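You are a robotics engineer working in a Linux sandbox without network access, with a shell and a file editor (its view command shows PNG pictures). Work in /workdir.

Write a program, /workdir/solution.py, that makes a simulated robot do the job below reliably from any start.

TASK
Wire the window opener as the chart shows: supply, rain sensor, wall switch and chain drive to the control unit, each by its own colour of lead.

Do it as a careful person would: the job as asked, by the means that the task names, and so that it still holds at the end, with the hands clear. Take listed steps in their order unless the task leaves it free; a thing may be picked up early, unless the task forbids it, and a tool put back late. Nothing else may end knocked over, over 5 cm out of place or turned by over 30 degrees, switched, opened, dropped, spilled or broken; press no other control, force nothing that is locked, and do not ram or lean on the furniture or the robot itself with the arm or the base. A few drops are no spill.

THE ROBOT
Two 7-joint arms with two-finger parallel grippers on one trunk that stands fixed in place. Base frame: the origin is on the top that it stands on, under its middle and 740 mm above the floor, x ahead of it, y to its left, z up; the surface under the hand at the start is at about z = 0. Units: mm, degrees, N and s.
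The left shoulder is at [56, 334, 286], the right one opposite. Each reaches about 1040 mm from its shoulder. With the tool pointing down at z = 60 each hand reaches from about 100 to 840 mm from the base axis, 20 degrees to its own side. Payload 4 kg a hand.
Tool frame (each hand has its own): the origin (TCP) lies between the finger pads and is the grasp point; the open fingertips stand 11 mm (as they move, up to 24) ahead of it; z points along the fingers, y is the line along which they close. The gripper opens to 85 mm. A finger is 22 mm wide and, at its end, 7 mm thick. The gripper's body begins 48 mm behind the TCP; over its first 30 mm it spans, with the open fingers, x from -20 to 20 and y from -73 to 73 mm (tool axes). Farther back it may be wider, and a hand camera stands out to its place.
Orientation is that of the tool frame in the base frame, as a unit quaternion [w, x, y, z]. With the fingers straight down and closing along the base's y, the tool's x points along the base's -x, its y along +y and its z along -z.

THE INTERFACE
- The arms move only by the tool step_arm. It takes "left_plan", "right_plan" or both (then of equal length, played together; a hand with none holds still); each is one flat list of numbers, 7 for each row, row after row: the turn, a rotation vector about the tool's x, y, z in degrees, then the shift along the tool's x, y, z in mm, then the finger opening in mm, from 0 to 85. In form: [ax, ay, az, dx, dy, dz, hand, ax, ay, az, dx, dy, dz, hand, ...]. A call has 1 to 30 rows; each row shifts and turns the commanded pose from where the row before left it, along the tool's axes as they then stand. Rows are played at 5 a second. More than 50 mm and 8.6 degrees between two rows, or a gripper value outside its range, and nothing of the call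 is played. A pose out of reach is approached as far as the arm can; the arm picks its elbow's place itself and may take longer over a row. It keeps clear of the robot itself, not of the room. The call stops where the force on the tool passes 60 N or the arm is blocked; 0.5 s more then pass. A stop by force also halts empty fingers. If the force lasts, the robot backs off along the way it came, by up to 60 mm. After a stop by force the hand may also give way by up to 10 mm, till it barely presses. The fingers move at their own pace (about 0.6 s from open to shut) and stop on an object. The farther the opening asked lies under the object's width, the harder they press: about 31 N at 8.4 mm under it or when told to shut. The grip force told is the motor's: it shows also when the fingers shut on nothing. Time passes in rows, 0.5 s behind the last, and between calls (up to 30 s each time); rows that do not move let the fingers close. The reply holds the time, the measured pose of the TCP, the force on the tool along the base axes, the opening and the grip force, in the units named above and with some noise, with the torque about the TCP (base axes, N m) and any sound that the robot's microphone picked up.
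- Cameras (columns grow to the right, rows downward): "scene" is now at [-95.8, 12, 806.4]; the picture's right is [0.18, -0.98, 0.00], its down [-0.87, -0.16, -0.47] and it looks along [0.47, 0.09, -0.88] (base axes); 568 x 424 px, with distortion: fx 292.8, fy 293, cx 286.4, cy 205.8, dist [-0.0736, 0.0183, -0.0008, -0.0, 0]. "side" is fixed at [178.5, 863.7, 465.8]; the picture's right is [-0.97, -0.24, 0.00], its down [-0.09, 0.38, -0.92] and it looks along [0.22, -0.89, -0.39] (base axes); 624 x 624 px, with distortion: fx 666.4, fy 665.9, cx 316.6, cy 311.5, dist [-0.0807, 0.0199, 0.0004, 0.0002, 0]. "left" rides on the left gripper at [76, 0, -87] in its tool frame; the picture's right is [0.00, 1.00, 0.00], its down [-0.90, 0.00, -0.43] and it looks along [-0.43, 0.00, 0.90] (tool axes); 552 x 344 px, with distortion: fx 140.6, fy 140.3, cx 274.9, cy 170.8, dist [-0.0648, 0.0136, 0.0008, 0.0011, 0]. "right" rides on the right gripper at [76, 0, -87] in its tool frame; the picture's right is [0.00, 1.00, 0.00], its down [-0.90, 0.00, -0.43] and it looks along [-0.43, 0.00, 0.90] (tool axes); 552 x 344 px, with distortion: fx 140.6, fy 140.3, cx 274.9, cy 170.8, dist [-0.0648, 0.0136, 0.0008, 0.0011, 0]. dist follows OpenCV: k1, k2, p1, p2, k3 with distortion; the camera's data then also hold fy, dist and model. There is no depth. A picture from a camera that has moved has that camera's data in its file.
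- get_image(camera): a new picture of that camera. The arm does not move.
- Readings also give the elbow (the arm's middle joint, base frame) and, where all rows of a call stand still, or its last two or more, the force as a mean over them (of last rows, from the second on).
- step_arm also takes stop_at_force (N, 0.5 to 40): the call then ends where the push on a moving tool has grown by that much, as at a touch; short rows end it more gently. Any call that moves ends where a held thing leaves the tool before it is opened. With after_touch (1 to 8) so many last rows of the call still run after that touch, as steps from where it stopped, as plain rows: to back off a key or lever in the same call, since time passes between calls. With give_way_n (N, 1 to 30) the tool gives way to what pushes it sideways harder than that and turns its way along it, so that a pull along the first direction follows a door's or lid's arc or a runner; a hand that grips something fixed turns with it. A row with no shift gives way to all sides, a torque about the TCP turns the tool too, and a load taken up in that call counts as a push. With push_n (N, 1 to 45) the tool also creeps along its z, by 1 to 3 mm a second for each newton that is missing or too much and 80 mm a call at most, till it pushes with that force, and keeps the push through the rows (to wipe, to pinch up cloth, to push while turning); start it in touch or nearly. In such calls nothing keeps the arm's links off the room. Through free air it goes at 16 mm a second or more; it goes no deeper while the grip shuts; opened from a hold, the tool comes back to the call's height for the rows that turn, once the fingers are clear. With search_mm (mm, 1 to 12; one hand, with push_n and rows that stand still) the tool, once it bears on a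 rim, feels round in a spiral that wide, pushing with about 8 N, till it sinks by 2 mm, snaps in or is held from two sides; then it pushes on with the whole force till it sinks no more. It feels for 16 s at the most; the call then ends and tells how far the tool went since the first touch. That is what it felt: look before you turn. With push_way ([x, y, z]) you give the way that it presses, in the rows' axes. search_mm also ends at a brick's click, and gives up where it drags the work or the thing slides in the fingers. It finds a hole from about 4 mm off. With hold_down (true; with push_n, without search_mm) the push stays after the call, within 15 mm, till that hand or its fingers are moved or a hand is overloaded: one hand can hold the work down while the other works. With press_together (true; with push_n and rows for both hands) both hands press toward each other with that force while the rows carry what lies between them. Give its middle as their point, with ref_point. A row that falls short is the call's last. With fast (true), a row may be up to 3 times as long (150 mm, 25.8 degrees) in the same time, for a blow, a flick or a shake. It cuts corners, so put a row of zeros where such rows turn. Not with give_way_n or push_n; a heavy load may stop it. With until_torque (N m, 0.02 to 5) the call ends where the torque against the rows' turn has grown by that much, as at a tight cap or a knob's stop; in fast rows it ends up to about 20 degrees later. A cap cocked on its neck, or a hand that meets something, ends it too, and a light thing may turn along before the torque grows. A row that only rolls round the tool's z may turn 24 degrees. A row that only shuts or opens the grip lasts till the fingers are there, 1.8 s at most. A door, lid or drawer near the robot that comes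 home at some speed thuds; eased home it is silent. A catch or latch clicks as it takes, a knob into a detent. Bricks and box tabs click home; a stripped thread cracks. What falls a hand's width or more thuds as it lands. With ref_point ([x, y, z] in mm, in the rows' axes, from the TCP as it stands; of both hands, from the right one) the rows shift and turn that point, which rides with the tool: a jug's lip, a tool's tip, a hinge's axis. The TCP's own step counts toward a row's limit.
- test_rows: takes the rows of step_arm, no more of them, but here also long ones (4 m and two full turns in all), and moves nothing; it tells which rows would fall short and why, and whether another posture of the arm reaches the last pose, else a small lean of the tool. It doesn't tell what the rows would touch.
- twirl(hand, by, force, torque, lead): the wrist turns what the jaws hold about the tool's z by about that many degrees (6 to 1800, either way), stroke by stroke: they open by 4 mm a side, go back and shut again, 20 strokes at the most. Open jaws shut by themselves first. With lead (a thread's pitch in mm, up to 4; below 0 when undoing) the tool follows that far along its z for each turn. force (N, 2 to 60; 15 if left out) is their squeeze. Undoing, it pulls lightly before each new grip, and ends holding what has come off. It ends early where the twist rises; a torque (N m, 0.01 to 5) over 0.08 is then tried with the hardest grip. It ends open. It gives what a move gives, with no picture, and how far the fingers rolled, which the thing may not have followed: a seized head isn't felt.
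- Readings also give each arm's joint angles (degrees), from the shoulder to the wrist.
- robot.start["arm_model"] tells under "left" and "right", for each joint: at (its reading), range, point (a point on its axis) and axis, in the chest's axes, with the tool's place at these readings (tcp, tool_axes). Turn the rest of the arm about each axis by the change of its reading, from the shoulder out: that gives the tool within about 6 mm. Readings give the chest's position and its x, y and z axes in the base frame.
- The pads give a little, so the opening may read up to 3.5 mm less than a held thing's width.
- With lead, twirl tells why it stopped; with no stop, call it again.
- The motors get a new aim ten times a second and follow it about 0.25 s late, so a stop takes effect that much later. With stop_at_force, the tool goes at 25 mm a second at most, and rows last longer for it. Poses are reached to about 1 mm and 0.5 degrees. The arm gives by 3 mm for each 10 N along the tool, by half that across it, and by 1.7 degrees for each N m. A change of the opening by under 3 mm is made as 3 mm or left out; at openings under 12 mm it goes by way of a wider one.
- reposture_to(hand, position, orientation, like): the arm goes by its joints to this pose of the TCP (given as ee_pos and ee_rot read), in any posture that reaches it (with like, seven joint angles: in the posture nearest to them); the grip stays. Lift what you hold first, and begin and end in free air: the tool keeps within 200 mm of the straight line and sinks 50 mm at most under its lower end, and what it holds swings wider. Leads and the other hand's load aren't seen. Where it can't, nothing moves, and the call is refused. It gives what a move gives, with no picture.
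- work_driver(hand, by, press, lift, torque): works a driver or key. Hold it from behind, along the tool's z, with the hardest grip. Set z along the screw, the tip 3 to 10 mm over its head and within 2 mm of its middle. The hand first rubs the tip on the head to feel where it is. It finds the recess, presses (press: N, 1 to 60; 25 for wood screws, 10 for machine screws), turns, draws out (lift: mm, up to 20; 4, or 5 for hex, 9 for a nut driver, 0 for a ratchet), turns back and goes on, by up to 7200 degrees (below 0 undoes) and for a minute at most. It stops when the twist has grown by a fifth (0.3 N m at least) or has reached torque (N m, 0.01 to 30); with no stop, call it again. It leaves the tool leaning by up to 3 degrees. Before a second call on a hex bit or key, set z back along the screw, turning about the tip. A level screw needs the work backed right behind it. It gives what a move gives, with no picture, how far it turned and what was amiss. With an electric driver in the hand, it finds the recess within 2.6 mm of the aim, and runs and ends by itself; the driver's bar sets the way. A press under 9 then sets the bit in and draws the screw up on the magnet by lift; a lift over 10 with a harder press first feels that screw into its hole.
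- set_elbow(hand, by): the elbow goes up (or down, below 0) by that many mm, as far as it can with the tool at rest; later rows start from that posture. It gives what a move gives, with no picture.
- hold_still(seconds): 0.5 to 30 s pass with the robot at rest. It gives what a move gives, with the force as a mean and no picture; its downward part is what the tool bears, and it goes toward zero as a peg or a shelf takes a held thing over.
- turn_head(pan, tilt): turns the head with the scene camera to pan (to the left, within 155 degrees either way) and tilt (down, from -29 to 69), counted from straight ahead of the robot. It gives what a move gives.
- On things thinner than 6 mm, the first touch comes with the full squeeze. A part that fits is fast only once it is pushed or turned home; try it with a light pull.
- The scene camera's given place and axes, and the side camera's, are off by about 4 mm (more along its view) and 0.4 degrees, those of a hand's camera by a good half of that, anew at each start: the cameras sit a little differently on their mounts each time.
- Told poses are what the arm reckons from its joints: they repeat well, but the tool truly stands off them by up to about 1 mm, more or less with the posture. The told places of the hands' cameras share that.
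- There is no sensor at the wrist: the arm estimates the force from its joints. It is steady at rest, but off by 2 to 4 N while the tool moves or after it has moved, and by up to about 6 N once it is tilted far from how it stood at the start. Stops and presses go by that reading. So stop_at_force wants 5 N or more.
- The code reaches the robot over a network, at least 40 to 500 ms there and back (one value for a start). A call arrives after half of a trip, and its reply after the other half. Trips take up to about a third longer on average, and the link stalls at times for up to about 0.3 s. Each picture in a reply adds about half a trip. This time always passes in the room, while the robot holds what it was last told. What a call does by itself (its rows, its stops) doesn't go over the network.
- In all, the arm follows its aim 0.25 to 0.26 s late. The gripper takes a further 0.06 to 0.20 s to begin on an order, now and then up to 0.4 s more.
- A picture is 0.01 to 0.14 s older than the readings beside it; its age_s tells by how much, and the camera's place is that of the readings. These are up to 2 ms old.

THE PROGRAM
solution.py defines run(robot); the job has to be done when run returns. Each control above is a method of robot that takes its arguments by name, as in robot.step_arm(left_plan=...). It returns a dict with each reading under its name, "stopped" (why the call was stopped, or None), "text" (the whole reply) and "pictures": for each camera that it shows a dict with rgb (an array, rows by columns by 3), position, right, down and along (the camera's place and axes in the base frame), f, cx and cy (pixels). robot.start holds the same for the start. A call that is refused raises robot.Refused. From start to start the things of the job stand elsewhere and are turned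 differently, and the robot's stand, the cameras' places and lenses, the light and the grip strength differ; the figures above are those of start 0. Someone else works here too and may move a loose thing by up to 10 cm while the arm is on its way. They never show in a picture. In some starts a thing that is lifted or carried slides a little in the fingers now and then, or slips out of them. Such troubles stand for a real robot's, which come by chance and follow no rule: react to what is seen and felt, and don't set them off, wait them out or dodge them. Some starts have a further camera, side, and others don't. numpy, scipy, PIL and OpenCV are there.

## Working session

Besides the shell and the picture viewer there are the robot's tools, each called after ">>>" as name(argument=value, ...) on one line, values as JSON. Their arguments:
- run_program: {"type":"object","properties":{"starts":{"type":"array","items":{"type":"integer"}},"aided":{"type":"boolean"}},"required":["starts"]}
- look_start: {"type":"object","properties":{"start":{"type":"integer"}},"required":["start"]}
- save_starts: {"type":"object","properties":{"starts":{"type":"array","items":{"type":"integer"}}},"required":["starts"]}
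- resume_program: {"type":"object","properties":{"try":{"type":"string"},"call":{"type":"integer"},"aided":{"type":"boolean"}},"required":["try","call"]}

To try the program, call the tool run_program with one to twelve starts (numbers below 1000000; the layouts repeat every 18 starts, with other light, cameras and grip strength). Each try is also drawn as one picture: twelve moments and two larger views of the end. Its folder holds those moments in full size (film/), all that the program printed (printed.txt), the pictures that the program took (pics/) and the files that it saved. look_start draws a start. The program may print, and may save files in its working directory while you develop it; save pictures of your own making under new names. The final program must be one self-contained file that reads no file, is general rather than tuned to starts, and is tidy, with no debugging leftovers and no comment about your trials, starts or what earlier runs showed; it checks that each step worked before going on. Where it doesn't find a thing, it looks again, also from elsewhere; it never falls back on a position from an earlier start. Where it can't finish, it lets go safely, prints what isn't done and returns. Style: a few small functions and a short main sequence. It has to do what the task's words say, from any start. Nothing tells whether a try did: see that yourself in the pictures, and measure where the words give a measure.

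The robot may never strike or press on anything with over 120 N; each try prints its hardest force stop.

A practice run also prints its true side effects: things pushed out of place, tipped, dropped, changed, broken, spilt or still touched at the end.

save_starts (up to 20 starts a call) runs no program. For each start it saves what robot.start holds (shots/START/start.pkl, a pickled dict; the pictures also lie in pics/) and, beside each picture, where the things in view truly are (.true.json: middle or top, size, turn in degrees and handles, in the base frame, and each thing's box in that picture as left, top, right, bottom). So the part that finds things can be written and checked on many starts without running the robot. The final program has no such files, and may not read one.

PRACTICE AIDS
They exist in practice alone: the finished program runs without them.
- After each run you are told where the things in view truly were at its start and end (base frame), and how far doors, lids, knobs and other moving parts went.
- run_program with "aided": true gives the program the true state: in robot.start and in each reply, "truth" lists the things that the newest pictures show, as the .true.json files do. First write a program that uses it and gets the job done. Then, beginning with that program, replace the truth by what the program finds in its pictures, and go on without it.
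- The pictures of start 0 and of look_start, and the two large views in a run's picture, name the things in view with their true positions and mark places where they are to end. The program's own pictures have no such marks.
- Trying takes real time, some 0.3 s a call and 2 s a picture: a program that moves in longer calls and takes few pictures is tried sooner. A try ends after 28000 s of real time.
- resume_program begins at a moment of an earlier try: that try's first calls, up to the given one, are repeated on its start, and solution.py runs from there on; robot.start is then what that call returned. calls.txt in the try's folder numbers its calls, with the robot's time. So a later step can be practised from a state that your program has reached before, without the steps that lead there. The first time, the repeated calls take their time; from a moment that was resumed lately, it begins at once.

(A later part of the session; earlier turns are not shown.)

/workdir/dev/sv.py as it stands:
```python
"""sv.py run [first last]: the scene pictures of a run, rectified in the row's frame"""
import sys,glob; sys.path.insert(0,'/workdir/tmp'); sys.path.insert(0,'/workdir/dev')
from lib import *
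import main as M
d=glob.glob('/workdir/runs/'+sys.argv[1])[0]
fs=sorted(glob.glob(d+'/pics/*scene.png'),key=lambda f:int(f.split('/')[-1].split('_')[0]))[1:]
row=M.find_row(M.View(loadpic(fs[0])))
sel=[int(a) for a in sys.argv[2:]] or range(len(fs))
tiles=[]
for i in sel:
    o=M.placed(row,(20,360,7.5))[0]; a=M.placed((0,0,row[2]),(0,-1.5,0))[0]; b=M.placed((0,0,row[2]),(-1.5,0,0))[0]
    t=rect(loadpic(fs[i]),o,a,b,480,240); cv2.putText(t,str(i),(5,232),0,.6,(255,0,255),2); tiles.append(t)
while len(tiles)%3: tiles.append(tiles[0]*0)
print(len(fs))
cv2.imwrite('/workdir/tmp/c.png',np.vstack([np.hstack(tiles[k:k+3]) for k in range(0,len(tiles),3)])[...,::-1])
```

View /workdir/tmp/c.png

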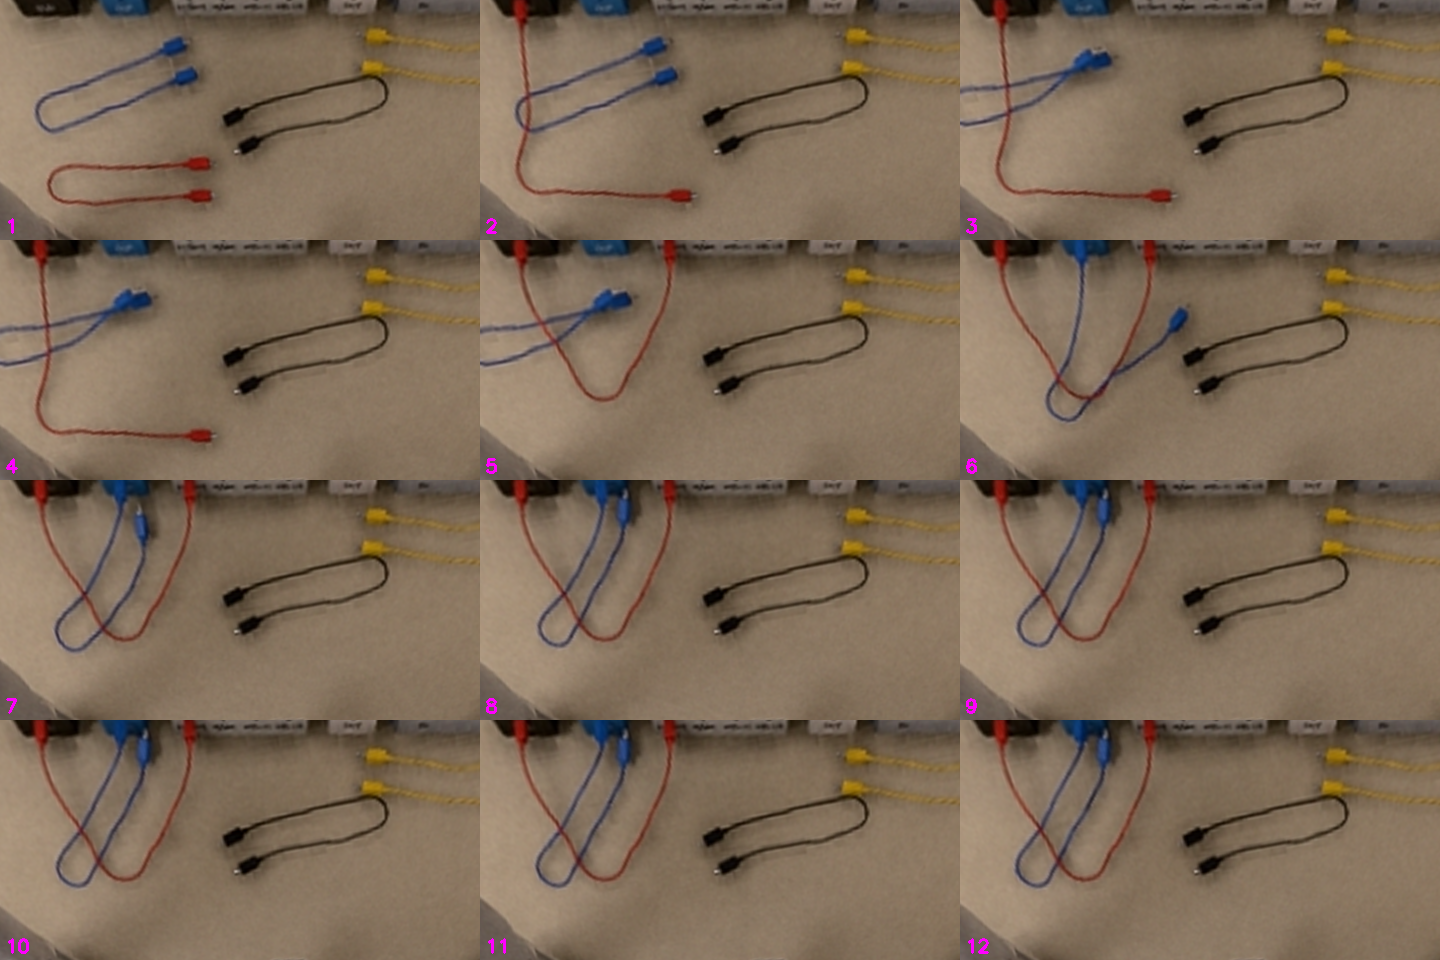

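```bash
cd /workdir/runs; nproc; for d in 012_* 011_*; do echo $d $(ls --time-style=full-iso -ltr $d/pics | sed -n '2p;$p' | awk '{print $7}' | cut -c1-8) $(stat -c %y $d/log.txt | cut -c12-19); done; cd ../dev; python3 sm.py '010_*' | cut -c1-150; python3 sv.py 012_start9 1 2 3 4 6 7 9 10 11 12 13 15
```

```text
2
012_start0 00:00:00 00:00:00 21:02:36
012_start11 00:00:00 00:00:00 21:00:11
012_start15 00:00:00 00:00:00 21:48:43
012_start4 00:00:00 00:00:00 20:58:41
012_start9 00:00:00 00:00:00 21:03:47
011_start0 00:00:00 00:00:00 18:38:21
011_start1 00:00:00 00:00:00 18:33:17
011_start14 00:00:00 00:00:00 18:34:42
011_start15 00:00:00 00:00:00 18:42:09
011_start9 00:00:00 00:00:00 18:34:54
== 010_start14
     ([439.4 15.2 0.1],[-0.4 1.2 -2.8 -0.2 -0.2 -0.3],16)
     ([439.7 14.7 -0. ],[-1.4 1.4 -2.7 0.1 0.1 -0.1],17)
  53 supply r [-159  161  -77] -4,0,r0,t12,o24 in[ 2  0 21] mv1 g14.7/14.7 F19 snap
  75 POWER  r [-206  152  -78] -8,0,r0,t0,o24 in[ 9  0 17] mv1 g14.7/15.2 F22 snap
 102 rain s r [-37 167 -76] -4,0,r16,t12,o24 in[ 4  2 26] mv1 g16.3/16.3 F4 lay
 123 rain s l [-84 158 -78] -4,0,r0,t12,o24 in[ 6  0 20] mv1 g14.7/14.7 F19 snap
 150 RAIN   l [-149  124  -93] -8,0,r-8,t12,o24 in[10  0 23] mv1 g15.2/15.2 F18 snap
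 175 RAIN   l [-19  23   4] -8,0,r0,t12,o24 in[20  1 -8] mv1 g14.7/14.7 F3 SCAN <RAIN: the plug did not come up with the hand>
 217 RAIN   l [-26  24   0] -16,0,r0,t12,o24 SCAN <RAIN: the fingers came down on something>
 256  SCAN <RAIN: the plug is not where it was seen>
 288  SCAN <RAIN: the plug is not where it was seen>
 320 RAIN   l [-20  24   1] -50,0,r0,t12,o24 in[62  0  1] mv22 g2.3/2.3 F7 SCAN <RAIN: the plug did not come up with the hand>
 360 RAIN   l [-20  24  -1] -16,0,r0,t12,o24 in[30  0 -4] mv1 g7.6/7.6 F1 SCAN <RAIN: the plug did not come up with the hand>
 404 RAIN   l [-22  24  -2] -4,0,r0,t12,o21 in[19  0 -8] mv1 g14.7/14.7 F2 SCAN <RAIN: the plug did not come up with the hand>
 444  SCAN <RAIN: the plug is not where it was seen>
 476  SCAN <RAIN: the plug is not where it was seen>
 508 wall s l [ -31 -168   78] -50,0,r-8,t12,o21 in[52  0 32] mv32 g2.1/2.1 F2 lay
 525 wall s r [ -94 -110   76] -50,0,r0,t12,o21 in[ 42 -23  28] mv35 g3.2/3.2 F1 lay
 541 wall s r [-98 -51  81] 16,0,r0,t12,o24 in[-13  -1  16] mv0 g15.2/15.2 F2 lay
 557 wall s r [-127  -14   88] 16,0,r0,t12,o24 in[-8  0  1] mv1 g14.7/14.7 F1 lay
 573 wall s r [-92 -27  77] -4,0,r0,t12,o21 in[ 6  0 19] mv1 g15.2/14.7 F22 snap
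 598 SWITCH r [-131  -82   83] -4,0,r0,t12,o24 in[ 6  0 20] mv7 g15.2/14.7 F35 snap
 628 chain  r [-166  -40   92] 0,0,r0,t12,o21 in[ 1  0 19] mv1 g14.7/14.7 F18 snap
 652 MOTOR  r [-214  -47   83] -4,0,r0,t12,o24 in[ 5  0 20] mv1 g14.7/14.7 F20 snap
 677  <not done: the blue lead is not plugged into RAIN>
== 010_start2
     ([439.5 15.3 0. ],[0.4 0.4 3.6 0.2 0. 0. ],16)
     ([439.9 15.3 -0. ],[1.1 0.6 2.9 -0.2 0.1 0.1],16)
  53 supply l [-160   36  -69] -4,0,r0,t12,o24 in[ 4  0 20] mv1 g15.1/14.8 F18 snap
  76 rain s l [-103  106  -98] -4,0,r0,t12,o24 in[ 6  1 20] mv1 g14.8/14.8 F3 lay
  92 rain s l [-110  146  -92] -4,0,r0,t12,o24 in[ 6  0 20] mv1 g14.8/14.8 F4 lay
 110 rain s l [-55 103 -96] -4,0,r0,t12,o24 in[ 6  0 20] mv1 g14.8/14.8 F4 lay
 127 POWER  l [-204   18  -76] -4,0,r0,t12,o24 in[ 4  0 22] mv1 g14.8/14.8 F15 snap
 152 rain s l [ -99   24 -104] -4,0,r0,t12,o24 in[ 7  0 20] mv1 g15.1/14.8 F22 snap
 179 RAIN   r [-171   85  -78] -4,0,r0,t12,o24 in[ 6  0 21] mv1 g14.8/14.8 F20 snap
 205 wall s r [-70 -67  94] -4,0,r-8,t12,o24 in[ 6  0 24] mv1 g14.8/14.8 F15 snap
 230 SWITCH r [-120  -90   72] -4,0,r0,t12,o24 in[ 6  0 20] mv1 g14.8/14.8 F15 snap
 254 chain  l [-243 -166   85] -4,180,r0,t-12,o24 in[-6  0 20] mv1 g15.1/14.8 F19 snap
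 278 MOTOR  l [-179 -158   74] 16,0,r0,t12,o24 in[-17   0  15] mv1 g14.8/14.8 F5 lay
 294 MOTOR  r [ -98 -102   65] -4,0,r0,t12,o24 in[ 4  0 19] mv1 g14.8/14.8 F14 snap
 322  
== 010_start7
     ([439.9 14.4 -0. ],[0.9 -3.1 2.9 -0. 0. -0.2],15)
     ([440. 15.5 -0. ],[-2.3 1.2 -0.1 -0.2 -0.1 -0. ],15)
  53 supply l [-220  101  -80] -8,0,r-8,t0,o24 in[ 8  1 19] mv1 g15.2/14.7 F19 snap
  77 rain s l [ -84  108 -113] -4,0,r0,t12,o24 in[ 6  0 20] mv1 g15.2/14.7 F2 lay
  96 rain s l [-134   84  -43] -4,0,r0,t12,o24 in[ 5  0 21] mv1 g15.2/15.2 F2 lay
 115 POWER  r [-266   92  -89] -26,180,r0,t-12,o24 in[-26  -1  24] mv1 g8.8/8.8 F3 lay
 131 POWER  r [-198  112  -56] -4,0,r0,t12,o24 in[ 4  0 20] mv1 g14.7/15.2 F21 snap
 155 rain s l [-199   33  -24] -4,0,r0,t12,o24 in[ 5 -1 20] mv1 g14.7/14.7 F15 snap
 180 chain  r [-130   32   67] -4,0,r0,t12,o24 in[ 3  0 20] mv1 g15.2/14.7 F4 lay
 196 chain  r [-85  12  65] -4,0,r0,t12,o24 in[ 4  0 20] mv1 g14.7/14.7 F2 lay
 212 RAIN   l [-186   20 -108] -4,0,r0,t12,o24 in[ 6  0 20] mv1 g14.7/14.7 F14 snap
 235 wall s r [ -52 -103  115] -4,0,r-8,t12,o24 in[ 7 -1 25] mv1 g15.6/15.2 F18 snap
 260 chain  r [-128   -8   67] -4,0,r0,t12,o24 in[ 3 -1 20] mv1 g15.2/15.2 F2 lay
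 276 SWITCH r [ -93 -113   52] -4,0,r0,t12,o24 in[ 5  0 22] mv1 g15.2/14.7 F9 snap
 297 chain  r [-199   -6   82] -4,0,r0,t12,o24 in[ 4 -1 20] mv1 g14.7/14.7 F21 snap
 323 MOTOR  r [-247  -15   90] -4,0,r0,t12,o24 in[ 4  0 20] mv1 g15.2/14.7 F14 snap
 349  
== 010_start8
     ([439.6 15.1 -0. ],[-1.5 0.7 1.4 0.4 -0.3 -0.3],14)
     ([439.9 15.3 0.1],[-2.8 0.1 -0.2 0. -0.1 -0.2],15)
  53 supply r [-182  152  -91] -4,180,r0,t-12,o24 in[-5  0 21] mv1 g14.8/15.3 F20 snap
  77 POWER  r [-229  152  -91] -4,180,r0,t-12,o24 in[-5  0 20] mv1 g14.8/15.3 F13 snap
 100 rain s l [-108   -3  -96] -4,0,r0,t12,o24 in[ 6  0 21] mv1 g14.8/14.8 F14 snap
 124 RAIN   l [-151   35  -60] -4,0,r0,t12,o24 in[ 6  0 20] mv1 g15.3/14.8 F15 snap
 147 wall s r [ -28 -179   98] 16,0,r-24,t0,o24 in[-14  -2  25] mv1 g16.4/16.0 F5 lay
 163 wall s r [ -87 -166   87] -26,0,r0,t12,o24 in[37 10 23] mv2 g3.6/3.6 F3 lay
 179 wall s r [-96 -76  82] -26,0,r0,t12,o24 in[32  3 22] mv54 g7.6/7.6 F3 lay
 195 wall s r [-150  -39   32] 0,0,r0,t12,o24 in[ 2  0 17] mv7 g15.3/14.8 F49 search lay <wall switch: the plug did not snap in>
 233 wall s r [-103 -163   -8] -4,0,r0,t12,o24 in[ 6  1 20] mv1 g14.8/14.8 F3 snap
 257 SWITCH r [-164  -27  125] -4,0,r0,t12,o24 in[ 6 -1 20] mv1 g15.3/14.8 F3 snap
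 278 chain  r [-196  -67   69] 0,0,r0,t12,o24 in[-1  0 18] mv1 g15.3/14.8 F22 snap
 302 MOTOR  l [-254  -70   87] -4,180,r0,t-12,o24 in[-5  0 20] mv1 g14.8/15.3 F10 snap
 326  
23
```

View /workdir/tmp/c.png

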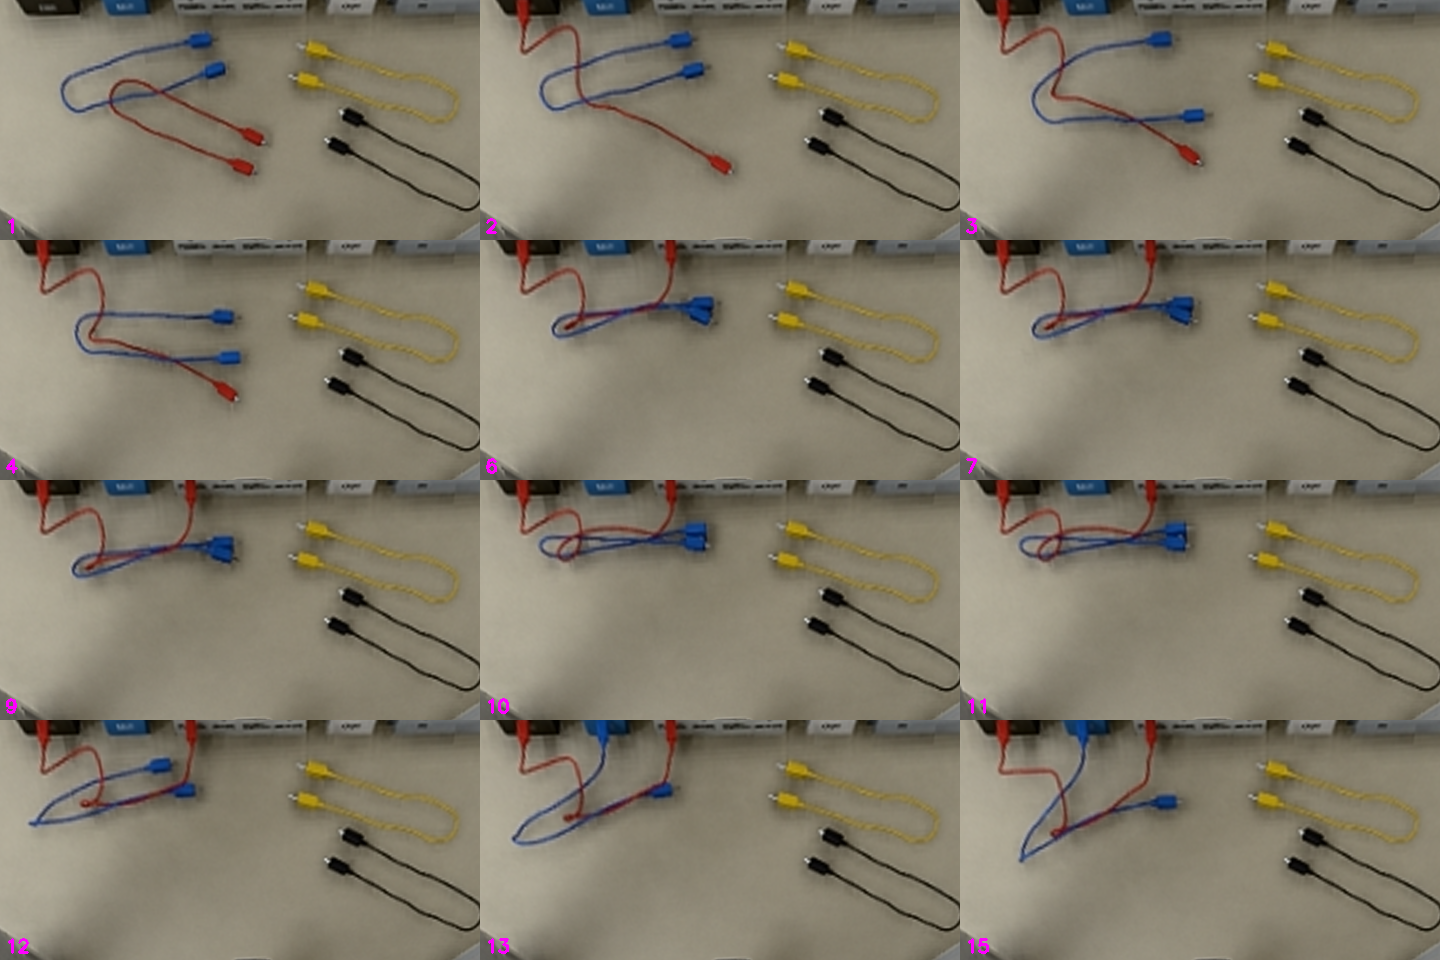

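```bash
cd /workdir/runs; grep 'get_i scene' 012_start15/log.txt | sed -n '22,40p' | cut -c1-110; awk '/^649 t/,/^698 t/' 012_start15/log.txt | grep -v 'find_plugs (.,.,\[441' | cut -c1-200;  awk '/^1114 t/,/^1137 t/' 012_start15/log.txt | cut -c1-200
```

```text
609 t0 get_i scene red[425, 137, 38] red[425, 350, 38] blu[326, 88, 13] blu[427, 235, 38] yel[355, -128, 8] ye
649 t0 get_i scene red[425, 137, 38] red[425, 350, 38] blu[417, 73, 11] blu[427, 235, 38] yel[355, -128, 8] ye
674 t0 get_i scene red[425, 137, 38] red[425, 350, 38] blu[342, 89, 13] blu[427, 235, 38] yel[355, -128, 8] ye
698 t0 get_i scene red[425, 137, 38] red[425, 350, 38] blu[344, 43, 12] blu[427, 235, 38] yel[355, -128, 8] ye
721 t0 get_i scene red[425, 137, 38] red[425, 350, 38] blu[342, 90, 13] blu[427, 235, 38] yel[355, -128, 8] ye
747 t0 get_i scene red[425, 137, 38] red[425, 350, 38] blu[350, 41, 11] blu[427, 235, 38] yel[355, -128, 8] ye
772 t0 get_i scene red[425, 137, 38] red[425, 350, 38] blu[343, 91, 12] blu[427, 235, 38] yel[355, -128, 8] ye
796 t0 get_i scene red[425, 137, 38] red[425, 350, 38] blu[342, 41, 12] blu[427, 235, 38] yel[355, -128, 8] ye
819 t0 get_i scene red[425, 137, 38] red[425, 350, 38] blu[342, 91, 12] blu[427, 235, 38] yel[355, -128, 8] ye
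859 t0 get_i scene red[425, 137, 38] red[425, 350, 38] blu[420, 95, 22] blu[427, 235, 38] yel[355, -128, 8] ye
901 t0 get_i scene red[425, 137, 38] red[425, 350, 38] blu[351, 87, 13] blu[427, 235, 38] yel[355, -128, 8] ye
924 t0 get_i scene red[425, 137, 38] red[425, 350, 38] blu[345, 42, 12] blu[427, 235, 38] yel[355, -128, 8] ye
952 t0 get_i scene red[425, 137, 38] red[425, 350, 38] blu[342, 91, 12] blu[427, 235, 38] yel[355, -128, 8] ye
975 t0 get_i scene red[425, 137, 38] red[425, 350, 38] blu[342, 42, 12] blu[427, 235, 38] yel[355, -128, 8] ye
1003 t0 get_i scene red[425, 137, 38] red[425, 350, 38] blu[342, 91, 12] blu[427, 235, 38] yel[355, -128, 8] y
1028 t0 get_i scene red[425, 137, 38] red[425, 350, 38] blu[347, 41, 11] blu[427, 235, 38] yel[355, -128, 8] y
1071 t0 get_i scene red[425, 137, 38] red[425, 350, 38] blu[415, 80, 10] blu[427, 235, 38] yel[355, -128, 8] y
1087 t0 get_i scene red[425, 137, 38] red[425, 350, 38] blu[415, 80, 10] blu[427, 235, 38] yel[356, -126, 8] y
1114 t0 get_i scene red[425, 137, 38] red[425, 350, 38] blu[415, 80, 10] blu[427, 235, 38] yel[403, -105, 8] y
649 t0 get_i scene red[425, 137, 38] red[425, 350, 38] blu[417, 73, 11] blu[427, 235, 38] yel[355, -128, 8] yel[403, -133, 8] bla[242, 56, 8] bla[283, 77, 8]
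# open_sockets () -> (rain sensor,RAIN,wall switch,SWITCH,chain drive,MOTOR)
# plan ((left,right),[-23.4 9.6 -25.4],RAIN) -> (left,G(-8,0,r0,t12,o21,d19.7))
650 t1283 step_ l n13 [386.9 90.4 133.3 -25.1 0.5 11.8] F[0 1 1] g24.1
651 t1284 step_ l n1 [387. 90.4 133.3 -25.1 0.5 11.8] F[0 1 1] g24.1
652 t0 get_i left
# find_plugs (.,.,[439.8 63.7 -0.1],[-23.4 9.6 -25.4],(130,130)) -> ([-24.5 10. -30.6] q1.29)
# clutter 16:0/0 8:0/0 0:0/0 -4:0/0 -8:0/0 -16:0/0 -26:0/0 -38:0/0 -50:0/0
# inspect (left,G(-8,0,r0,t12,o21,d19.7),[-23.4 9.6 -25.4],blue) -> ([-24.5 10. -30.6],.)
# plan ((left),[-24.5 10. -30.6],RAIN,.) -> (left,G(-4,0,r8,t12,o24,d22.4))
653 t1286 step_ l n2 [406.6 74.6 119.8 -30.5 7.5 12.1] F[1 1 0] g24.1
654 t1287 step_ l n1 [406.2 74.7 120.1 -30.4 7.6 12.2] F[1 1 0] g24.1
655 t1288 step_ l n1 [406.2 75.6 120.1 -31. 7.9 11.8] F[1 2 1] g24.1
656 t1289 step_ l n1 [406.3 75.5 120.2 -31. 7.9 11.8] F[2 1 1] g24.1
657 t1290 step_ l n4 [406.2 75.3 68.5 -30.5 8.2 12.1] F[0 0 0] g24.1
658 t1292 step_ l n1 [406.2 75.6 68.4 -30.5 8.2 12.1] F[1 0 1] g24.1
659 t1296 step_ l n20 [406.3 75. 29.3 -30.5 8.2 12.1] F[2 1 1] g24.1 stop_at_force
660 t1298 step_ l n2 [406.2 75.2 29.4 -31. 8.1 11.9] F[2 1 1] g15.1 in[7.1 -0.3 19.5]
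661 t1301 step_ l n7 [405.4 75.5 84.1 -30.9 8. 11.9] F[2 1 -2] g15.1 in[6.4 -0.8 20.1] stop_at_force
# pick (left,G(-4,0,r8,t12,o24,d22.4),[-24.5 10. -30.6]) -> G(-4,0,r8,t12,o24,d22.6)
662 t1302 step_ l n5 [379.1 87. 85.6 -0.2 0.3 11.9] F[2 0 0] g15.1 in[7. -1. 19.5] stop_at_force
663 t1304 step_ l n3 [378.3 88.5 59.6 -0.2 -0.3 12.1] F[1 1 0] g15.1 in[6.8 -0.6 19.4]
664 t1305 step_ l n2 [398. 87.1 60.1 0.3 0.2 11.9] F[0 2 0] g15.1 in[7. -0.8 20. ]
665 t1306 step_ l n1 [397.8 87. 60.2 0.3 0.2 12.1] F[0 2 0] g15.1 in[7.2 -0.9 20.1]
666 t1309 step_ l n22 [402.8 87.3 60.1 -0.1 0.2 11.6] F[-2 0 0] g15.1 in[6.4 -0.6 19.8] stop_at_force stopped in row 13 (left): force
667 t1327 step_ l n5 [402.9 94.3 60.6 0. 0.3 11.4] F[-6 -1 -4] g14.8 in[6.4 -0.6 19.2] push_n,search_mm,push_way the left tool went since the first touch: [0.1, 6.6, 0.8]
668 t1330 step_ l n12 [373.7 92.1 63.8 0.1 -0. 12.3] F[2 2 0] g14.8 in[7.3 -0.9 19.8]
# free_spot (left,G(-4,0,r0,t12,o24,d22.6),[-23.4 9.6 -25.4],[-110 24 0],RAIN) -> [321.2 102.9 29.6 -0.1 0. 12. ]
669 t1333 step_ l n5 [320.9 103.9 69.1 0.1 -0.1 11.8] F[2 1 0] g14.8 in[7.2 -1.1 20. ] stop_at_force
670 t1337 step_ l n14 [321. 102. 29.5 -0.4 0.3 11.7] F[2 0 2] g14.8 in[7.2 -1. 19.4] stop_at_force
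671 t1338 step_ l n2 [321. 102.1 29.6 -0.4 0.3 11.7] F[2 0 2] g38.1
672 t1340 step_ l n6 [320.3 101.9 135.3 -0.4 0.2 11.9] F[1 1 0] g37.5
673 t1344 step_ l n13 [412.2 477.2 430.2 22. -0. 0.1] F[-1 0 0] g37.5 j[-2 10 26 74 -4 97 5]
RAIN: the plug did not snap in
674 t0 get_i scene red[425, 137, 38] red[425, 350, 38] blu[342, 89, 13] blu[427, 235, 38] yel[355, -128, 8] yel[403, -133, 8] bla[242, 56, 8] bla[283, 77, 8]
# open_sockets () -> (rain sensor,RAIN,wall switch,SWITCH,chain drive,MOTOR)
# plan ((left,right),[-91. 24. -24.8],RAIN) -> (left,G(-4,0,r0,t12,o24,d19.7))
675 t1349 step_ l n13 [317.4 101.9 134.2 -24.6 0.1 11.7] F[1 2 0] g37.5
676 t1350 step_ l n1 [318.2 102.8 134.7 -24.5 -0. 11.8] F[0 1 0] g37.5
677 t0 get_i left
# find_plugs (.,.,[439.8 63.7 -0.1],[-91. 24. -24.8],(130,130)) -> ([-99.4 25.9 -41.2] q1.18)
# clutter 16:0/0 8:0/0 0:0/0 -4:0/0 -8:0/0 -16:0/0 -26:0/0 -38:0/0 -50:0/0
# inspect (left,G(-4,0,r0,t12,o24,d19.7),[-91. 24. -24.8],blue) -> ([-99.4 25.9 -41.2],.)
# plan ((left),[-99.4 25.9 -41.2],RAIN,.) -> (left,G(-4,0,r0,t12,o24,d19.7))
678 t1352 step_ l n3 [333.8 94.7 119.8 -41.3 -0.1 12.1] F[-1 1 0] g23.5
679 t1353 step_ l n1 [333.9 94.9 120.2 -41.4 -0.1 12.1] F[-1 1 1] g23.5
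680 t1354 step_ l n4 [334.2 95.6 66.2 -41.5 -0.1 12. ] F[1 1 2] g23.5
681 t1356 step_ l n1 [334.4 95.7 66.7 -41.5 -0.1 12.1] F[0 1 1] g23.5
682 t1360 step_ l n20 [334.8 95.4 26. -41.5 0.1 12.1] F[1 1 3] g23.5 stop_at_force
683 t1362 step_ l n2 [334.7 95.3 26.3 -41.3 0.2 11.7] F[0 1 2] g15.1 in[6.7 -0. 15. ]
684 t1364 step_ l n7 [334.6 95.1 81.1 -41.3 0.2 11.7] F[0 0 0] g15.1 in[6.7 -0.2 14.8] stop_at_force
# pick (left,G(-4,0,r0,t12,o24,d19.7),[-99.4 25.9 -41.2]) -> G(-4,0,r0,t12,o24,d19.2)
685 t1367 step_ l n6 [378.9 87.6 81.8 -0.1 0. 12.6] F[0 1 0] g15.1 in[7.8 -0.4 15.9] stop_at_force
686 t1368 step_ l n3 [378.2 88.3 56.4 -0.1 -0.1 11.6] F[1 1 1] g15.1 in[7.9 -0.7 15.3]
687 t1370 step_ l n3 [399.2 87.7 57.3 0.3 -0. 12.1] F[0 0 0] g15.1 in[7.8 -1.2 15.3]
688 t1371 step_ l n1 [399.2 87.7 57.2 0.3 -0. 12.1] F[0 0 0] g15.1 in[7.8 -1.2 15.2]
689 t1374 step_ l n22 [404.1 88.2 56.7 0. 0.3 11.6] F[1 0 0] g15.1 in[7.9 -0.7 15.6] stop_at_force stopped in row 13 (left): force
690 t1392 step_ l n5 [404.5 93.7 58.3 -0.1 0.1 11.7] F[-5 1 -3] g14.8 in[7.6 -1.3 15.2] push_n,search_mm,push_way the left tool went since the first touch: [0.1, 5.9, 1.3]
691 t1395 step_ l n12 [374.5 93. 60. -0.1 0.2 12.1] F[2 1 0] g14.8 in[7.5 -1. 14.9]
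# free_spot (left,G(-4,0,r0,t12,o24,d19.2),[-91. 24. -24.8],[-110 24 0],RAIN) -> [336.8 42.8 26.3 -0.1 0. 12. ]
692 t1398 step_ l n6 [337.4 42. 66.5 -0. -0.3 12.2] F[2 2 0] g14.8 in[7.5 -1.1 15.4] stop_at_force
693 t1402 step_ l n14 [337.2 43.9 27. -0. -0.2 12.2] F[0 0 2] g14.8 in[7.8 -1.2 15. ] stop_at_force
694 t1403 step_ l n2 [337.1 43.8 27. -0.1 0.2 12.1] F[1 1 1] g37.5
695 t1406 step_ l n6 [337.5 44.6 134.8 -0.1 0.2 12.1] F[2 0 0] g37.5
696 t1409 step_ l n14 [411.9 478.8 428.3 22.1 -0.2 -0.3] F[1 0 0] g37.5 j[16 12 51 75 -10 98 12]
697 t1412 repos l n0 [413.4 477.7 429.9 22.1 0.1 -0.3] F[1 1 -1] g37.5 j[-20 10 3 73 -1 98 1]
RAIN: the plug did not snap in
698 t0 get_i scene red[425, 137, 38] red[425, 350, 38] blu[344, 43, 12] blu[427, 235, 38] yel[355, -128, 8] yel[403, -133, 8] bla[242, 56, 8] bla[283, 78, 8]
1114 t0 get_i scene red[425, 137, 38] red[425, 350, 38] blu[415, 80, 10] blu[427, 235, 38] yel[403, -105, 8] yel[427, -100, 38] bla[242, 56, 8] bla[285, 68, 8]
# find_plugs (.,.,[441. 72. -0.9]) -> ()
# find_plugs (.,.,[441. 72. -0.9]) -> ([-25.5 15.5 -17.2] q0.91)
# find_plugs (.,.,[441. 72. -0.9]) -> ([-50.2 -170.3 -7.9] q0.79)
# find_plugs (.,.,[441. 72. -0.9]) -> ([-198.1 -11.7 117.8] q1.09,[-155.4 2. 115.9] q1.07)
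# open_sockets () -> (rain sensor,RAIN,SWITCH,chain drive,MOTOR)
# plan ((left,right),[-50.2 -170.3 -7.9],SWITCH) -> (left,G(-8,0,r0,t12,o24,d19.7))
1115 t2466 step_ l n17 [354.9 -101.3 135.4 -8.1 -0.2 11.9] F[1 1 0] g24.1
1116 t2467 step_ l n1 [354.8 -101.4 135.3 -8.1 -0.2 11.9] F[1 1 0] g24.1
1117 t0 get_i left
# find_plugs (.,.,[439.8 63.7 -0.1],[-50.2 -170.3 -7.9],(130,130)) -> ([-85.4 -164.7 178.8] q0.86)
1118 t2474 step_ l n25 [388.6 -102.5 134.6 178.6 0.1 11.8] F[-1 3 0] g24.1
1119 t2474 step_ l n1 [388.3 -102.4 134.4 178.8 0. 11.8] F[-1 3 0] g24.1
1120 t0 get_i left
# find_plugs (.,.,[439.8 63.7 -0.1],[-85.4 -164.7 178.8],(130,130)) -> ([-55.8 -168.7 -0.5] q0.93)
1121 t2481 step_ l n26 [349.2 -104.7 135.1 -0.6 -0.2 11.9] F[2 -1 1] g24.1
1122 t2482 step_ l n1 [349.2 -104.6 135.2 -0.7 -0.2 11.9] F[2 -1 1] g24.1
1123 t0 get_i left
# find_plugs (.,.,[439.8 63.7 -0.1],[-55.8 -168.7 -0.5],(130,130)) -> ([-89.7 -165.2 -179.9] q0.84)
1124 t2487 step_ l n17 [411.9 476.7 433.3 21.8 0.1 0.1] F[1 0 0] g24.1 j[8 10 40 74 -7 98 8]
SWITCH: the plug is not where it was seen
1125 t0 get_i scene red[425, 137, 38] red[425, 350, 38] blu[415, 80, 10] blu[427, 235, 38] yel[403, -105, 8] yel[427, -100, 38] bla[242, 56, 8] bla[285, 68, 8]
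# find_plugs (.,.,[441. 72. -0.9]) -> ()
# find_plugs (.,.,[441. 72. -0.9]) -> ([-25.5 15.2 -17.2] q0.89)
# find_plugs (.,.,[441. 72. -0.9]) -> ([-50.2 -170.5 -8.4] q0.78)
# find_plugs (.,.,[441. 72. -0.9]) -> ([-197.8 -11.6 115.9] q1.12,[-155. 1.2 115.3] q1.07)
# open_sockets () -> (rain sensor,RAIN,SWITCH,chain drive,MOTOR)
# plan ((left,right),[-50.2 -170.5 -8.4],SWITCH) -> (left,G(-8,0,r0,t12,o24,d19.7))
1126 t2492 step_ l n17 [358.4 -101.7 133.1 -8.2 0. 11.9] F[2 1 2] g24.1
1127 t2494 step_ l n1 [358.4 -101.7 133.1 -8.2 -0.1 12. ] F[2 1 2] g24.1
1128 t0 get_i left
# find_plugs (.,.,[439.8 63.7 -0.1],[-50.2 -170.5 -8.4],(130,130)) -> ([-81.9 -164.8 177. ] q0.92)
1129 t2500 step_ l n25 [390.7 -102.7 135.2 176.7 -0.2 12. ] F[0 1 0] g24.1
1130 t2501 step_ l n1 [391.1 -102.6 135.1 177. -0.3 12. ] F[0 1 0] g24.1
1131 t0 get_i left
# find_plugs (.,.,[439.8 63.7 -0.1],[-81.9 -164.8 177. ],(130,130)) -> ([-56.3 -168.5 0.7] q0.92)
1132 t2508 step_ l n27 [349.3 -105.5 135.3 0.4 -0.2 11.9] F[2 2 0] g24.1
1133 t2509 step_ l n1 [349.2 -105.5 135.1 0.3 -0.1 11.9] F[2 2 0] g24.1
1134 t0 get_i left
# find_plugs (.,.,[439.8 63.7 -0.1],[-56.3 -168.5 0.7],(130,130)) -> ([-89.8 -165.2 178.9] q0.81)
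1135 t2514 step_ l n17 [411.5 478. 430.3 21.9 -0.2 -0.2] F[1 0 1] g24.1 j[12 11 46 74 -8 98 10]
1136 t2517 repos l n0 [412.5 478.2 430. 21.8 0. -0.2] F[1 2 1] g24.1 j[-22 10 1 73 0 97 2]
SWITCH: the plug is not where it was seen
1137 t0 get_i scene red[425, 137, 38] red[425, 350, 38] blu[415, 80, 10] blu[427, 235, 38] yel[403, -105, 8] yel[427, -100, 38] bla[242, 56, 8] bla[285, 68, 8]
```

```bash
cd /workdir/runs; awk '/^245 t/,/^371 t/' 012_start0/log.txt | grep -v 'find_plugs (.,.,\[4[34][0-9.]* [0-9.]* [-0-9. ]*\]) ' | cut -c1-170 | awk 'NR<50 || NR>95'
```

```text
245 t0 get_i scene red[423, 137, 38] red[425, 350, 38] blu[427, 89, 38] blu[427, 235, 38] yel[427, 41, 38] yel[427, -100, 38] bla[176, -41, 8] bla[224, -45, 8]
# open_sockets () -> (chain drive,MOTOR)
# plan ((left,right),[-217.7 -109.2 83.7],chain drive) -> (right,G(0,0,r0,t12,o24,d19.7))
246 t487 step_ r n16 [217.1 -79.4 133.2 83.9 0.1 11.8] F[-1 0 1] g23.9
247 t488 step_ r n1 [217.5 -79.1 132.7 83.7 0.2 11.9] F[-1 0 0] g23.9
248 t0 get_i right
# find_plugs (.,.,[439.3 64.6 -0.1],[-217.7 -109.2 83.7],(130,130)) -> ([-262. -107.5 83.8] q1.08,[-214. -114.4 -76.8] q0.95)
# clutter 16:14/14 8:15/15 0:15/15 -4:15/15 -8:13/13 -16:9/10 -26:10/10 -38:10/10 -50:9/9
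# inspect (right,G(0,0,r0,t12,o24,d19.7),[-217.7 -109.2 83.7],black) -> ([-214. -114.4 -76.8],.)
# plan ((right),[-214. -114.4 -76.8],chain drive,.) -> (right,G(-8,0,r0,t12,o24,d19.7))
249 t493 step_ r n23 [222.5 -36.9 120.2 -76.7 0.1 12.2] F[0 0 -1] g23.9
250 t494 step_ r n1 [222.5 -36.9 120.2 -76.8 0.3 12.2] F[0 0 -1] g23.9
251 t496 step_ r n4 [222.9 -38.2 66.7 -77. -0.2 11.9] F[0 0 0] g23.9
252 t496 step_ r n1 [222.9 -38.3 66.7 -76.9 -0.3 11.8] F[0 0 -1] g23.9
253 t501 step_ r n20 [223. -37.6 29.3 -76.9 -0. 12.3] F[1 -2 3] g23.9 stop_at_force
254 t502 step_ r n2 [220.8 -37.6 29.2 -76.9 -0.3 12.4] F[-2 -2 4] g15.2 in[-1.6 -0.7 19.3]
255 t504 step_ r n8 [216.3 -2.2 33.4 -77. 0.5 11.9] F[0 0 -2] g15.2 in[-1.2 0.1 19.6] stop_at_force
256 t507 step_ r n7 [216.3 -2.6 89.3 -77. 0.5 11.9] F[0 0 -2] g15.2 in[-1.5 0. 19.4] stop_at_force
# covered
# pick (right,G(-8,0,r0,t12,o24,d19.7),[-214. -114.4 -76.8]) -> G(-8,0,r0,t12,o24,d22.2)
257 t518 step_ r n22 [378. -204. 83.5 0.3 0.4 11.9] F[0 2 -2] g14.8 in[-1.1 0.2 19.7] stop_at_force
258 t519 step_ r n3 [376.8 -206.2 59.9 -0.1 -0.3 12. ] F[-2 2 0] g14.8 in[-0.8 -0.3 19.2]
259 t521 step_ r n3 [396.6 -205.4 60. 0. 0.2 11.7] F[-2 2 -1] g14.8 in[-0.5 -0.3 19.3]
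260 t521 step_ r n1 [396.8 -205.2 59.9 -0.1 0.2 11.7] F[-2 2 -1] g14.8 in[-0.9 -0.1 20.1]
261 t526 step_ r n19 [408.4 -205. 58.6 0.1 0.1 10.9] F[-10 2 2] g14.8 in[-0.2 0. 19.9] stop_at_force
262 t527 step_ r n5 [408.9 -204.7 58.5 -0. -0.2 11.4] F[-14 4 0] g14.8 in[-0.8 0.2 19.7]
263 t529 step_ r n5 [412.1 -204.4 57.5 -0. -0.3 12.1] F[-17 2 3] g14.8 in[-1.2 0.5 19.7]
264 t530 step_ r n5 [412.5 -204.7 57.4 0.1 0.2 11.5] F[-23 6 2] g14.8 in[-1.4 0.4 19.5]
265 t532 step_ r n5 [412.9 -204.5 57.4 -0. -0.3 11.1] F[-29 5 2] g14.8 in[-1.7 0.4 19.4]
266 t534 step_ r n5 [412.7 -204.5 57.2 -0.3 -0.3 11.7] F[-35 5 2] g15.2 in[-1.6 0.4 19.3]
267 t535 step_ r n5 [412.8 -204.8 57.3 0.1 -0. 11.4] F[-39 6 4] g15.2 in[-1.6 0.2 19.4]
268 t537 step_ r n5 [414.3 -204.9 57.6 0.2 -0.3 11.6] F[-41 8 4] g15.2 in[-3.3 0. 19.3]
269 t538 step_ r n5 [416.6 -205.1 57.7 -0.1 0.1 12. ] F[-40 7 2] g15.2 in[-5.5 -0.1 18. ]
270 t540 step_ r n7 [415.5 -203.9 58.3 -1. 0.5 14.4] F[-17 2 -4] g14.8 in[-5. 0.3 17.6]
# press (right,[412.2 -205.3 59.7 -0.1 0. 12. ],[1. -0. 0.],[-2.1 1.7 -1.2]) -> None
271 t543 step_ r n2 [411.1 -204.1 57. -0.9 0.3 13.7] F[0 -1 -1] g22.0
272 t544 step_ r n5 [405. -203. 65.4 -0.4 0.7 14.6] F[1 1 -1] g22.0
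273 t545 step_ r n1 [404.8 -203.1 65.3 -0.4 0.7 14.5] F[0 1 -1] g22.0
274 t547 step_ r n4 [387. -205.2 60.2 0. 0.1 12.2] F[0 0 -1] g22.0
275 t548 step_ r n1 [387.2 -205.2 59.9 0. 0.1 12.2] F[-1 0 -1] g22.0
276 t549 step_ r n2 [387.2 -205.2 59.9 0. 0.1 12.2] F[-1 0 -1] g0.0 in[4. -15.1 46.8]
277 t550 step_ r n4 [390.9 -205.3 59.7 0. 0.1 12.2] F[1 0 0] g0.0 in[0.4 -15.2 45.9]
278 t552 step_ r n5 [395.4 -205.4 60. -0. 0. 11.7] F[0 0 -1] g0.0 in[-3.6 -15.4 45.2]
279 t554 step_ r n5 [399.6 -205.4 59.4 -0.5 0. 12.2] F[2 -1 -1] g0.0 in[-8.1 -15.4 43.7]
280 t554 step_ r n1 [399.4 -205.3 59.5 -0.5 0. 12.2] F[2 -1 -1] g0.0 in[-7.9 -15.3 43.8]
# press (right,[395.2 -205.3 59.7 -0.1 0. 12. ],[1. -0. 0.],[-0.8 0.1 -0.7]) -> None
281 t557 step_ r n11 [368.9 -205.6 59.8 -0.5 0. 12.2] F[1 0 -1] g0.0 in[21.8 -15.8 50.5]
282 t559 step_ r n2 [368.6 -204.9 59.9 -0.5 0. 12.2] F[0 0 -2] g23.9
283 t560 step_ r n4 [369.2 -204.8 135.6 -0.5 0. 12.3] F[0 -1 -1] g23.9
314 t627 step_ r n1 [372.3 -205.1 120.5 17.7 -0.3 12.3] F[0 0 -2] g23.9
315 t628 step_ r n4 [371.9 -204.1 65.7 17.6 0.3 11.8] F[0 0 0] g23.9
316 t630 step_ r n1 [372.2 -204.1 66.5 17.6 0.4 11.9] F[0 0 0] g23.9
317 t634 step_ r n20 [371.8 -204. 27.3 17.7 -0.2 11.7] F[0 -1 -1] g23.9 stop_at_force
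318 t636 step_ r n2 [372.1 -203.5 27.6 17.7 -0.2 11.7] F[0 -1 -1] g15.2 in[17.5 -0.2 18.5]
319 t638 step_ r n7 [372.3 -203.4 82.3 17.7 -0.2 11.7] F[-2 1 -3] g15.2 in[17.4 -0.2 18.2] stop_at_force
# pick (right,G(16,180,r0,t12,o24,d19.7),[-47.2 -263.3 -162.4]) -> G(16,180,r0,t12,o24,d20.5)
# free_spot (right,G(16,180,r0,t12,o24,d20.5),[-49. -269. 121.2],[-47.2 -263.3 -162.4],MOTOR) -> [343.9 -278.6 27.6 82.5 0. 12. ]
320 t643 step_ r n10 [343.8 -278.9 67.5 82.4 -0.2 12.1] F[0 2 -1] g15.2 in[16.9 0.5 17.4] stop_at_force
321 t646 step_ r n14 [343.5 -278.6 27.8 82.4 -0.2 12.1] F[0 1 0] g15.2 in[16.4 -0.2 17.6] stop_at_force
322 t647 step_ r n2 [343.4 -278.6 27.8 82.4 -0.2 12.1] F[0 0 0] g38.0
323 t649 step_ r n6 [343.8 -279.1 134.8 82.2 -0.3 11.9] F[-2 1 -1] g38.0
324 t653 step_ r n15 [414.5 -478. 428.9 -22.1 0. -0.5] F[0 0 0] g38.0 j[-59 16 -52 72 12 99 -12]
325 t656 repos r n0 [412.9 -477.7 430.4 -22. -0.1 -0.1] F[1 0 0] g38.0 j[-23 10 0 73 0 97 1]
326 t0 get_i scene red[423, 137, 38] red[425, 350, 38] blu[427, 89, 38] blu[427, 235, 38] yel[427, 40, 38] yel[427, -100, 38] bla[424, -205, 39] bla[356, -196, 14]
# open_sockets () -> (MOTOR)
# plan ((left,right),[-82.4 -269.3 -159.4],MOTOR) -> (left,G(-4,0,r0,t12,o24,d19.7))
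327 t663 step_ l n27 [390.2 -191.7 134.8 -159.3 0. 12. ] F[-1 1 -1] g23.9
328 t664 step_ l n1 [390.3 -190.7 134.7 -159.3 0. 12. ] F[-1 1 -2] g23.9
329 t0 get_i left
# find_plugs (.,.,[439.9 64.9 -0. ],[-82.4 -269.3 -159.4],(130,130)) -> ([-84.2 -262.6 -147.5] q1.17,[-53.3 -283.4 36.9] q0.78)
# clutter 16:0/0 8:0/0 0:0/0 -4:0/0 -8:0/0 -16:16/16 -26:18/19 -38:19/20 -50:16/16
# inspect (left,G(-4,0,r0,t12,o24,d19.7),[-82.4 -269.3 -159.4],black) -> ([-84.2 -262.6 -147.5],.)
# plan ((left),[-84.2 -262.6 -147.5],MOTOR,.) -> (left,G(0,0,r0,t12,o24,d19.7))
330 t665 step_ l n2 [359.1 -195.7 120.8 -147.7 -0.2 11.9] F[0 0 -1] g23.9
331 t666 step_ l n1 [359.4 -195.6 120.8 -147.8 -0.2 12. ] F[0 0 -2] g23.9
332 t667 step_ l n4 [358.5 -195.5 66.6 -147.3 0.1 12.2] F[-1 1 -2] g23.9
333 t668 step_ l n1 [358.9 -196.1 66.7 -147.3 0.1 12.2] F[-2 2 -2] g23.9
334 t673 step_ l n20 [358.9 -195.6 27.9 -147.3 0.3 11.7] F[-2 -1 1] g23.9 stop_at_force
335 t674 step_ l n2 [359.1 -195.6 28. -147.8 0.3 11.7] F[-2 -2 0] g15.2 in[-1.1 0.9 15.1]
336 t677 step_ l n7 [358.8 -195.7 83. -147.8 0.3 11.7] F[-1 0 -2] g15.2 in[-0.9 -0.1 15.1] stop_at_force
# pick (left,G(0,0,r0,t12,o24,d19.7),[-84.2 -262.6 -147.5]) -> G(0,0,r0,t12,o24,d20.9)
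337 t685 step_ l n22 [385.7 -6.8 83.8 0.1 0.3 11.6] F[-1 1 -2] g15.2 in[-0.7 -0.7 15. ] stop_at_force
338 t686 step_ l n3 [387. -7.1 58.6 0.1 -0.2 12.3] F[0 1 -1] g15.2 in[-0.2 -0.2 14.9]
339 t687 step_ l n2 [406.8 -7.1 58.6 0. 0.2 11.7] F[0 0 -1] g14.8 in[-0.8 -0. 14.7]
340 t688 step_ l n1 [406.6 -6.9 58.8 0. 0.2 11.7] F[0 0 -1] g14.8 in[-0.7 0.2 15. ]
341 t692 step_ l n18 [415.5 -7.4 60. -0.1 0. 11.8] F[-3 2 2] g14.8 in[-0.6 -0.4 15.2] stop_at_force stopped in row 15 (left): force
342 t693 step_ l n5 [415.4 -7.5 59.9 -0.3 0.1 12. ] F[-9 2 4] g14.8 in[-0.6 -0.5 15.1]
343 t695 step_ l n5 [417.2 -7.6 61.5 0. 0.2 11.6] F[-13 2 6] g14.8 in[-1.2 -0.5 14.6]
344 t696 step_ l n5 [417.3 -7.2 61.5 -0.4 -0.2 11.7] F[-18 2 5] g14.8 in[-1.3 -0.3 14.5]
345 t698 step_ l n5 [417.5 -7.5 61.6 -0.2 0.3 11.2] F[-23 2 5] g14.8 in[-0.4 -0.4 14.8]
346 t700 step_ l n5 [417.4 -7.5 61.3 -0. 0. 11.9] F[-30 2 6] g14.8 in[-0.6 -0.5 15.5]
347 t701 step_ l n5 [417.6 -7.4 61.5 -0.3 0.1 11.5] F[-35 1 5] g14.8 in[-0.5 -0.4 14.7]
348 t703 step_ l n5 [417.7 -7.5 61.5 -0.1 0.2 11.4] F[-40 2 5] g15.2 in[-0.6 -0.4 14.7]
349 t704 step_ l n5 [419.8 -7.1 61. 0.1 -0.2 11.6] F[-42 1 5] g15.2 in[-2.8 -0.2 14.7]
350 t706 step_ l n5 [424.2 -7.5 61.3 0.1 -0. 12.2] F[-40 -1 3] g15.2 in[-9.5 -0.5 14.6]
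351 t708 step_ l n5 [424.4 -7.4 61.4 -0.1 0. 11.7] F[-44 0 3] g15.2 in[-9.4 -0.4 13.8]
352 t709 step_ l n5 [424.6 -7.4 61.5 -0.2 0.1 11.2] F[-49 -1 2] g14.8 in[-9.5 -0.3 13.9]
353 t712 step_ l n9 [423.6 -7.2 60.7 0.1 -0.4 13.8] F[-14 -2 -6] g14.8 in[-9.2 -0.3 13.9]
# press (left,[421.5 -7.1 58.5 -0. 0. 12. ],[1. -0. 0.],[-0.5 0.2 -1.2]) -> None
354 t713 step_ l n2 [423.6 -7.3 60.7 0.1 -0.4 13.9] F[0 2 1] g22.0
355 t715 step_ l n8 [398.3 -5.1 63.8 0.9 -0.1 13.6] F[2 0 0] g22.0
356 t716 step_ l n1 [398.5 -5.3 63.8 0.9 -0.2 13.6] F[2 0 0] g22.0
357 t717 step_ l n3 [388.7 -7.1 58.3 0.2 -0. 11.8] F[1 0 0] g22.0
358 t718 step_ l n1 [388.5 -7.1 58.3 0.2 -0. 11.8] F[1 0 0] g22.0
359 t719 step_ l n2 [388.5 -7. 58.3 0.3 -0. 11.8] F[1 0 0] g14.8 in[24.8 0.2 20.8]
360 t721 step_ l n5 [389.4 -6.2 58.1 -0.2 -0.1 11.9] F[-6 1 1] g14.8 in[24.9 0.7 20.7]
361 t722 step_ l n5 [389.7 -6.8 57.3 -0.1 0.2 11.6] F[-12 1 1] g14.8 in[24.8 0.2 19.7]
362 t724 step_ l n5 [390.1 -6.9 56.9 -0.2 0.4 11.1] F[-18 1 0] g14.8 in[24.5 0.1 20. ]
363 t726 step_ l n5 [391.1 -6.9 55.3 -0. 0. 11.4] F[-22 1 0] g14.8 in[24.5 0.1 19.5]
364 t727 step_ l n5 [392.2 -6.8 53.7 -0.3 0.1 11.9] F[-26 0 0] g14.8 in[24.4 0.1 19.2]
365 t729 step_ l n5 [394.5 -7.1 52.6 -0.1 0.2 11.8] F[-29 0 -1] g14.8 in[23.4 -0.1 17.8]
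366 t730 step_ l n5 [398.5 -7.2 52.2 0.2 -0.3 11.8] F[-28 0 0] g14.8 in[22.3 -0.2 18.1] heard: snap
367 t732 step_ l n5 [398.3 -7.2 51.7 0.5 -0.6 13.1] F[-5 -1 -5] g14.8 in[22.2 -0.1 18.2]
# press (left,[396.5 -7.1 58.5 -0. 0. 12. ],[1. -0. 0.],[0.6 0.1 -0.3]) -> None
# insert (left,G(0,0,r0,t12,o24,d20.9),MOTOR) -> None
368 t734 step_ l n2 [398.3 -7.1 51.3 0.5 -0.6 13.1] F[0 1 0] g23.9
369 t735 step_ l n5 [401.3 -6.4 142.6 0.9 -0.9 14.2] F[0 2 -1] g23.9
370 t740 step_ l n15 [409.7 475.1 429.5 21.6 -0.1 0.1] F[-2 0 -2] g23.9 j[6 10 36 75 -6 97 8]
371 t0 get_i scene red[423, 137, 38] red[425, 350, 38] blu[427, 89, 38] blu[427, 235, 38] yel[427, 41, 38] yel[427, -100, 38] bla[424, -205, 38] bla[424, -7, 39]
```

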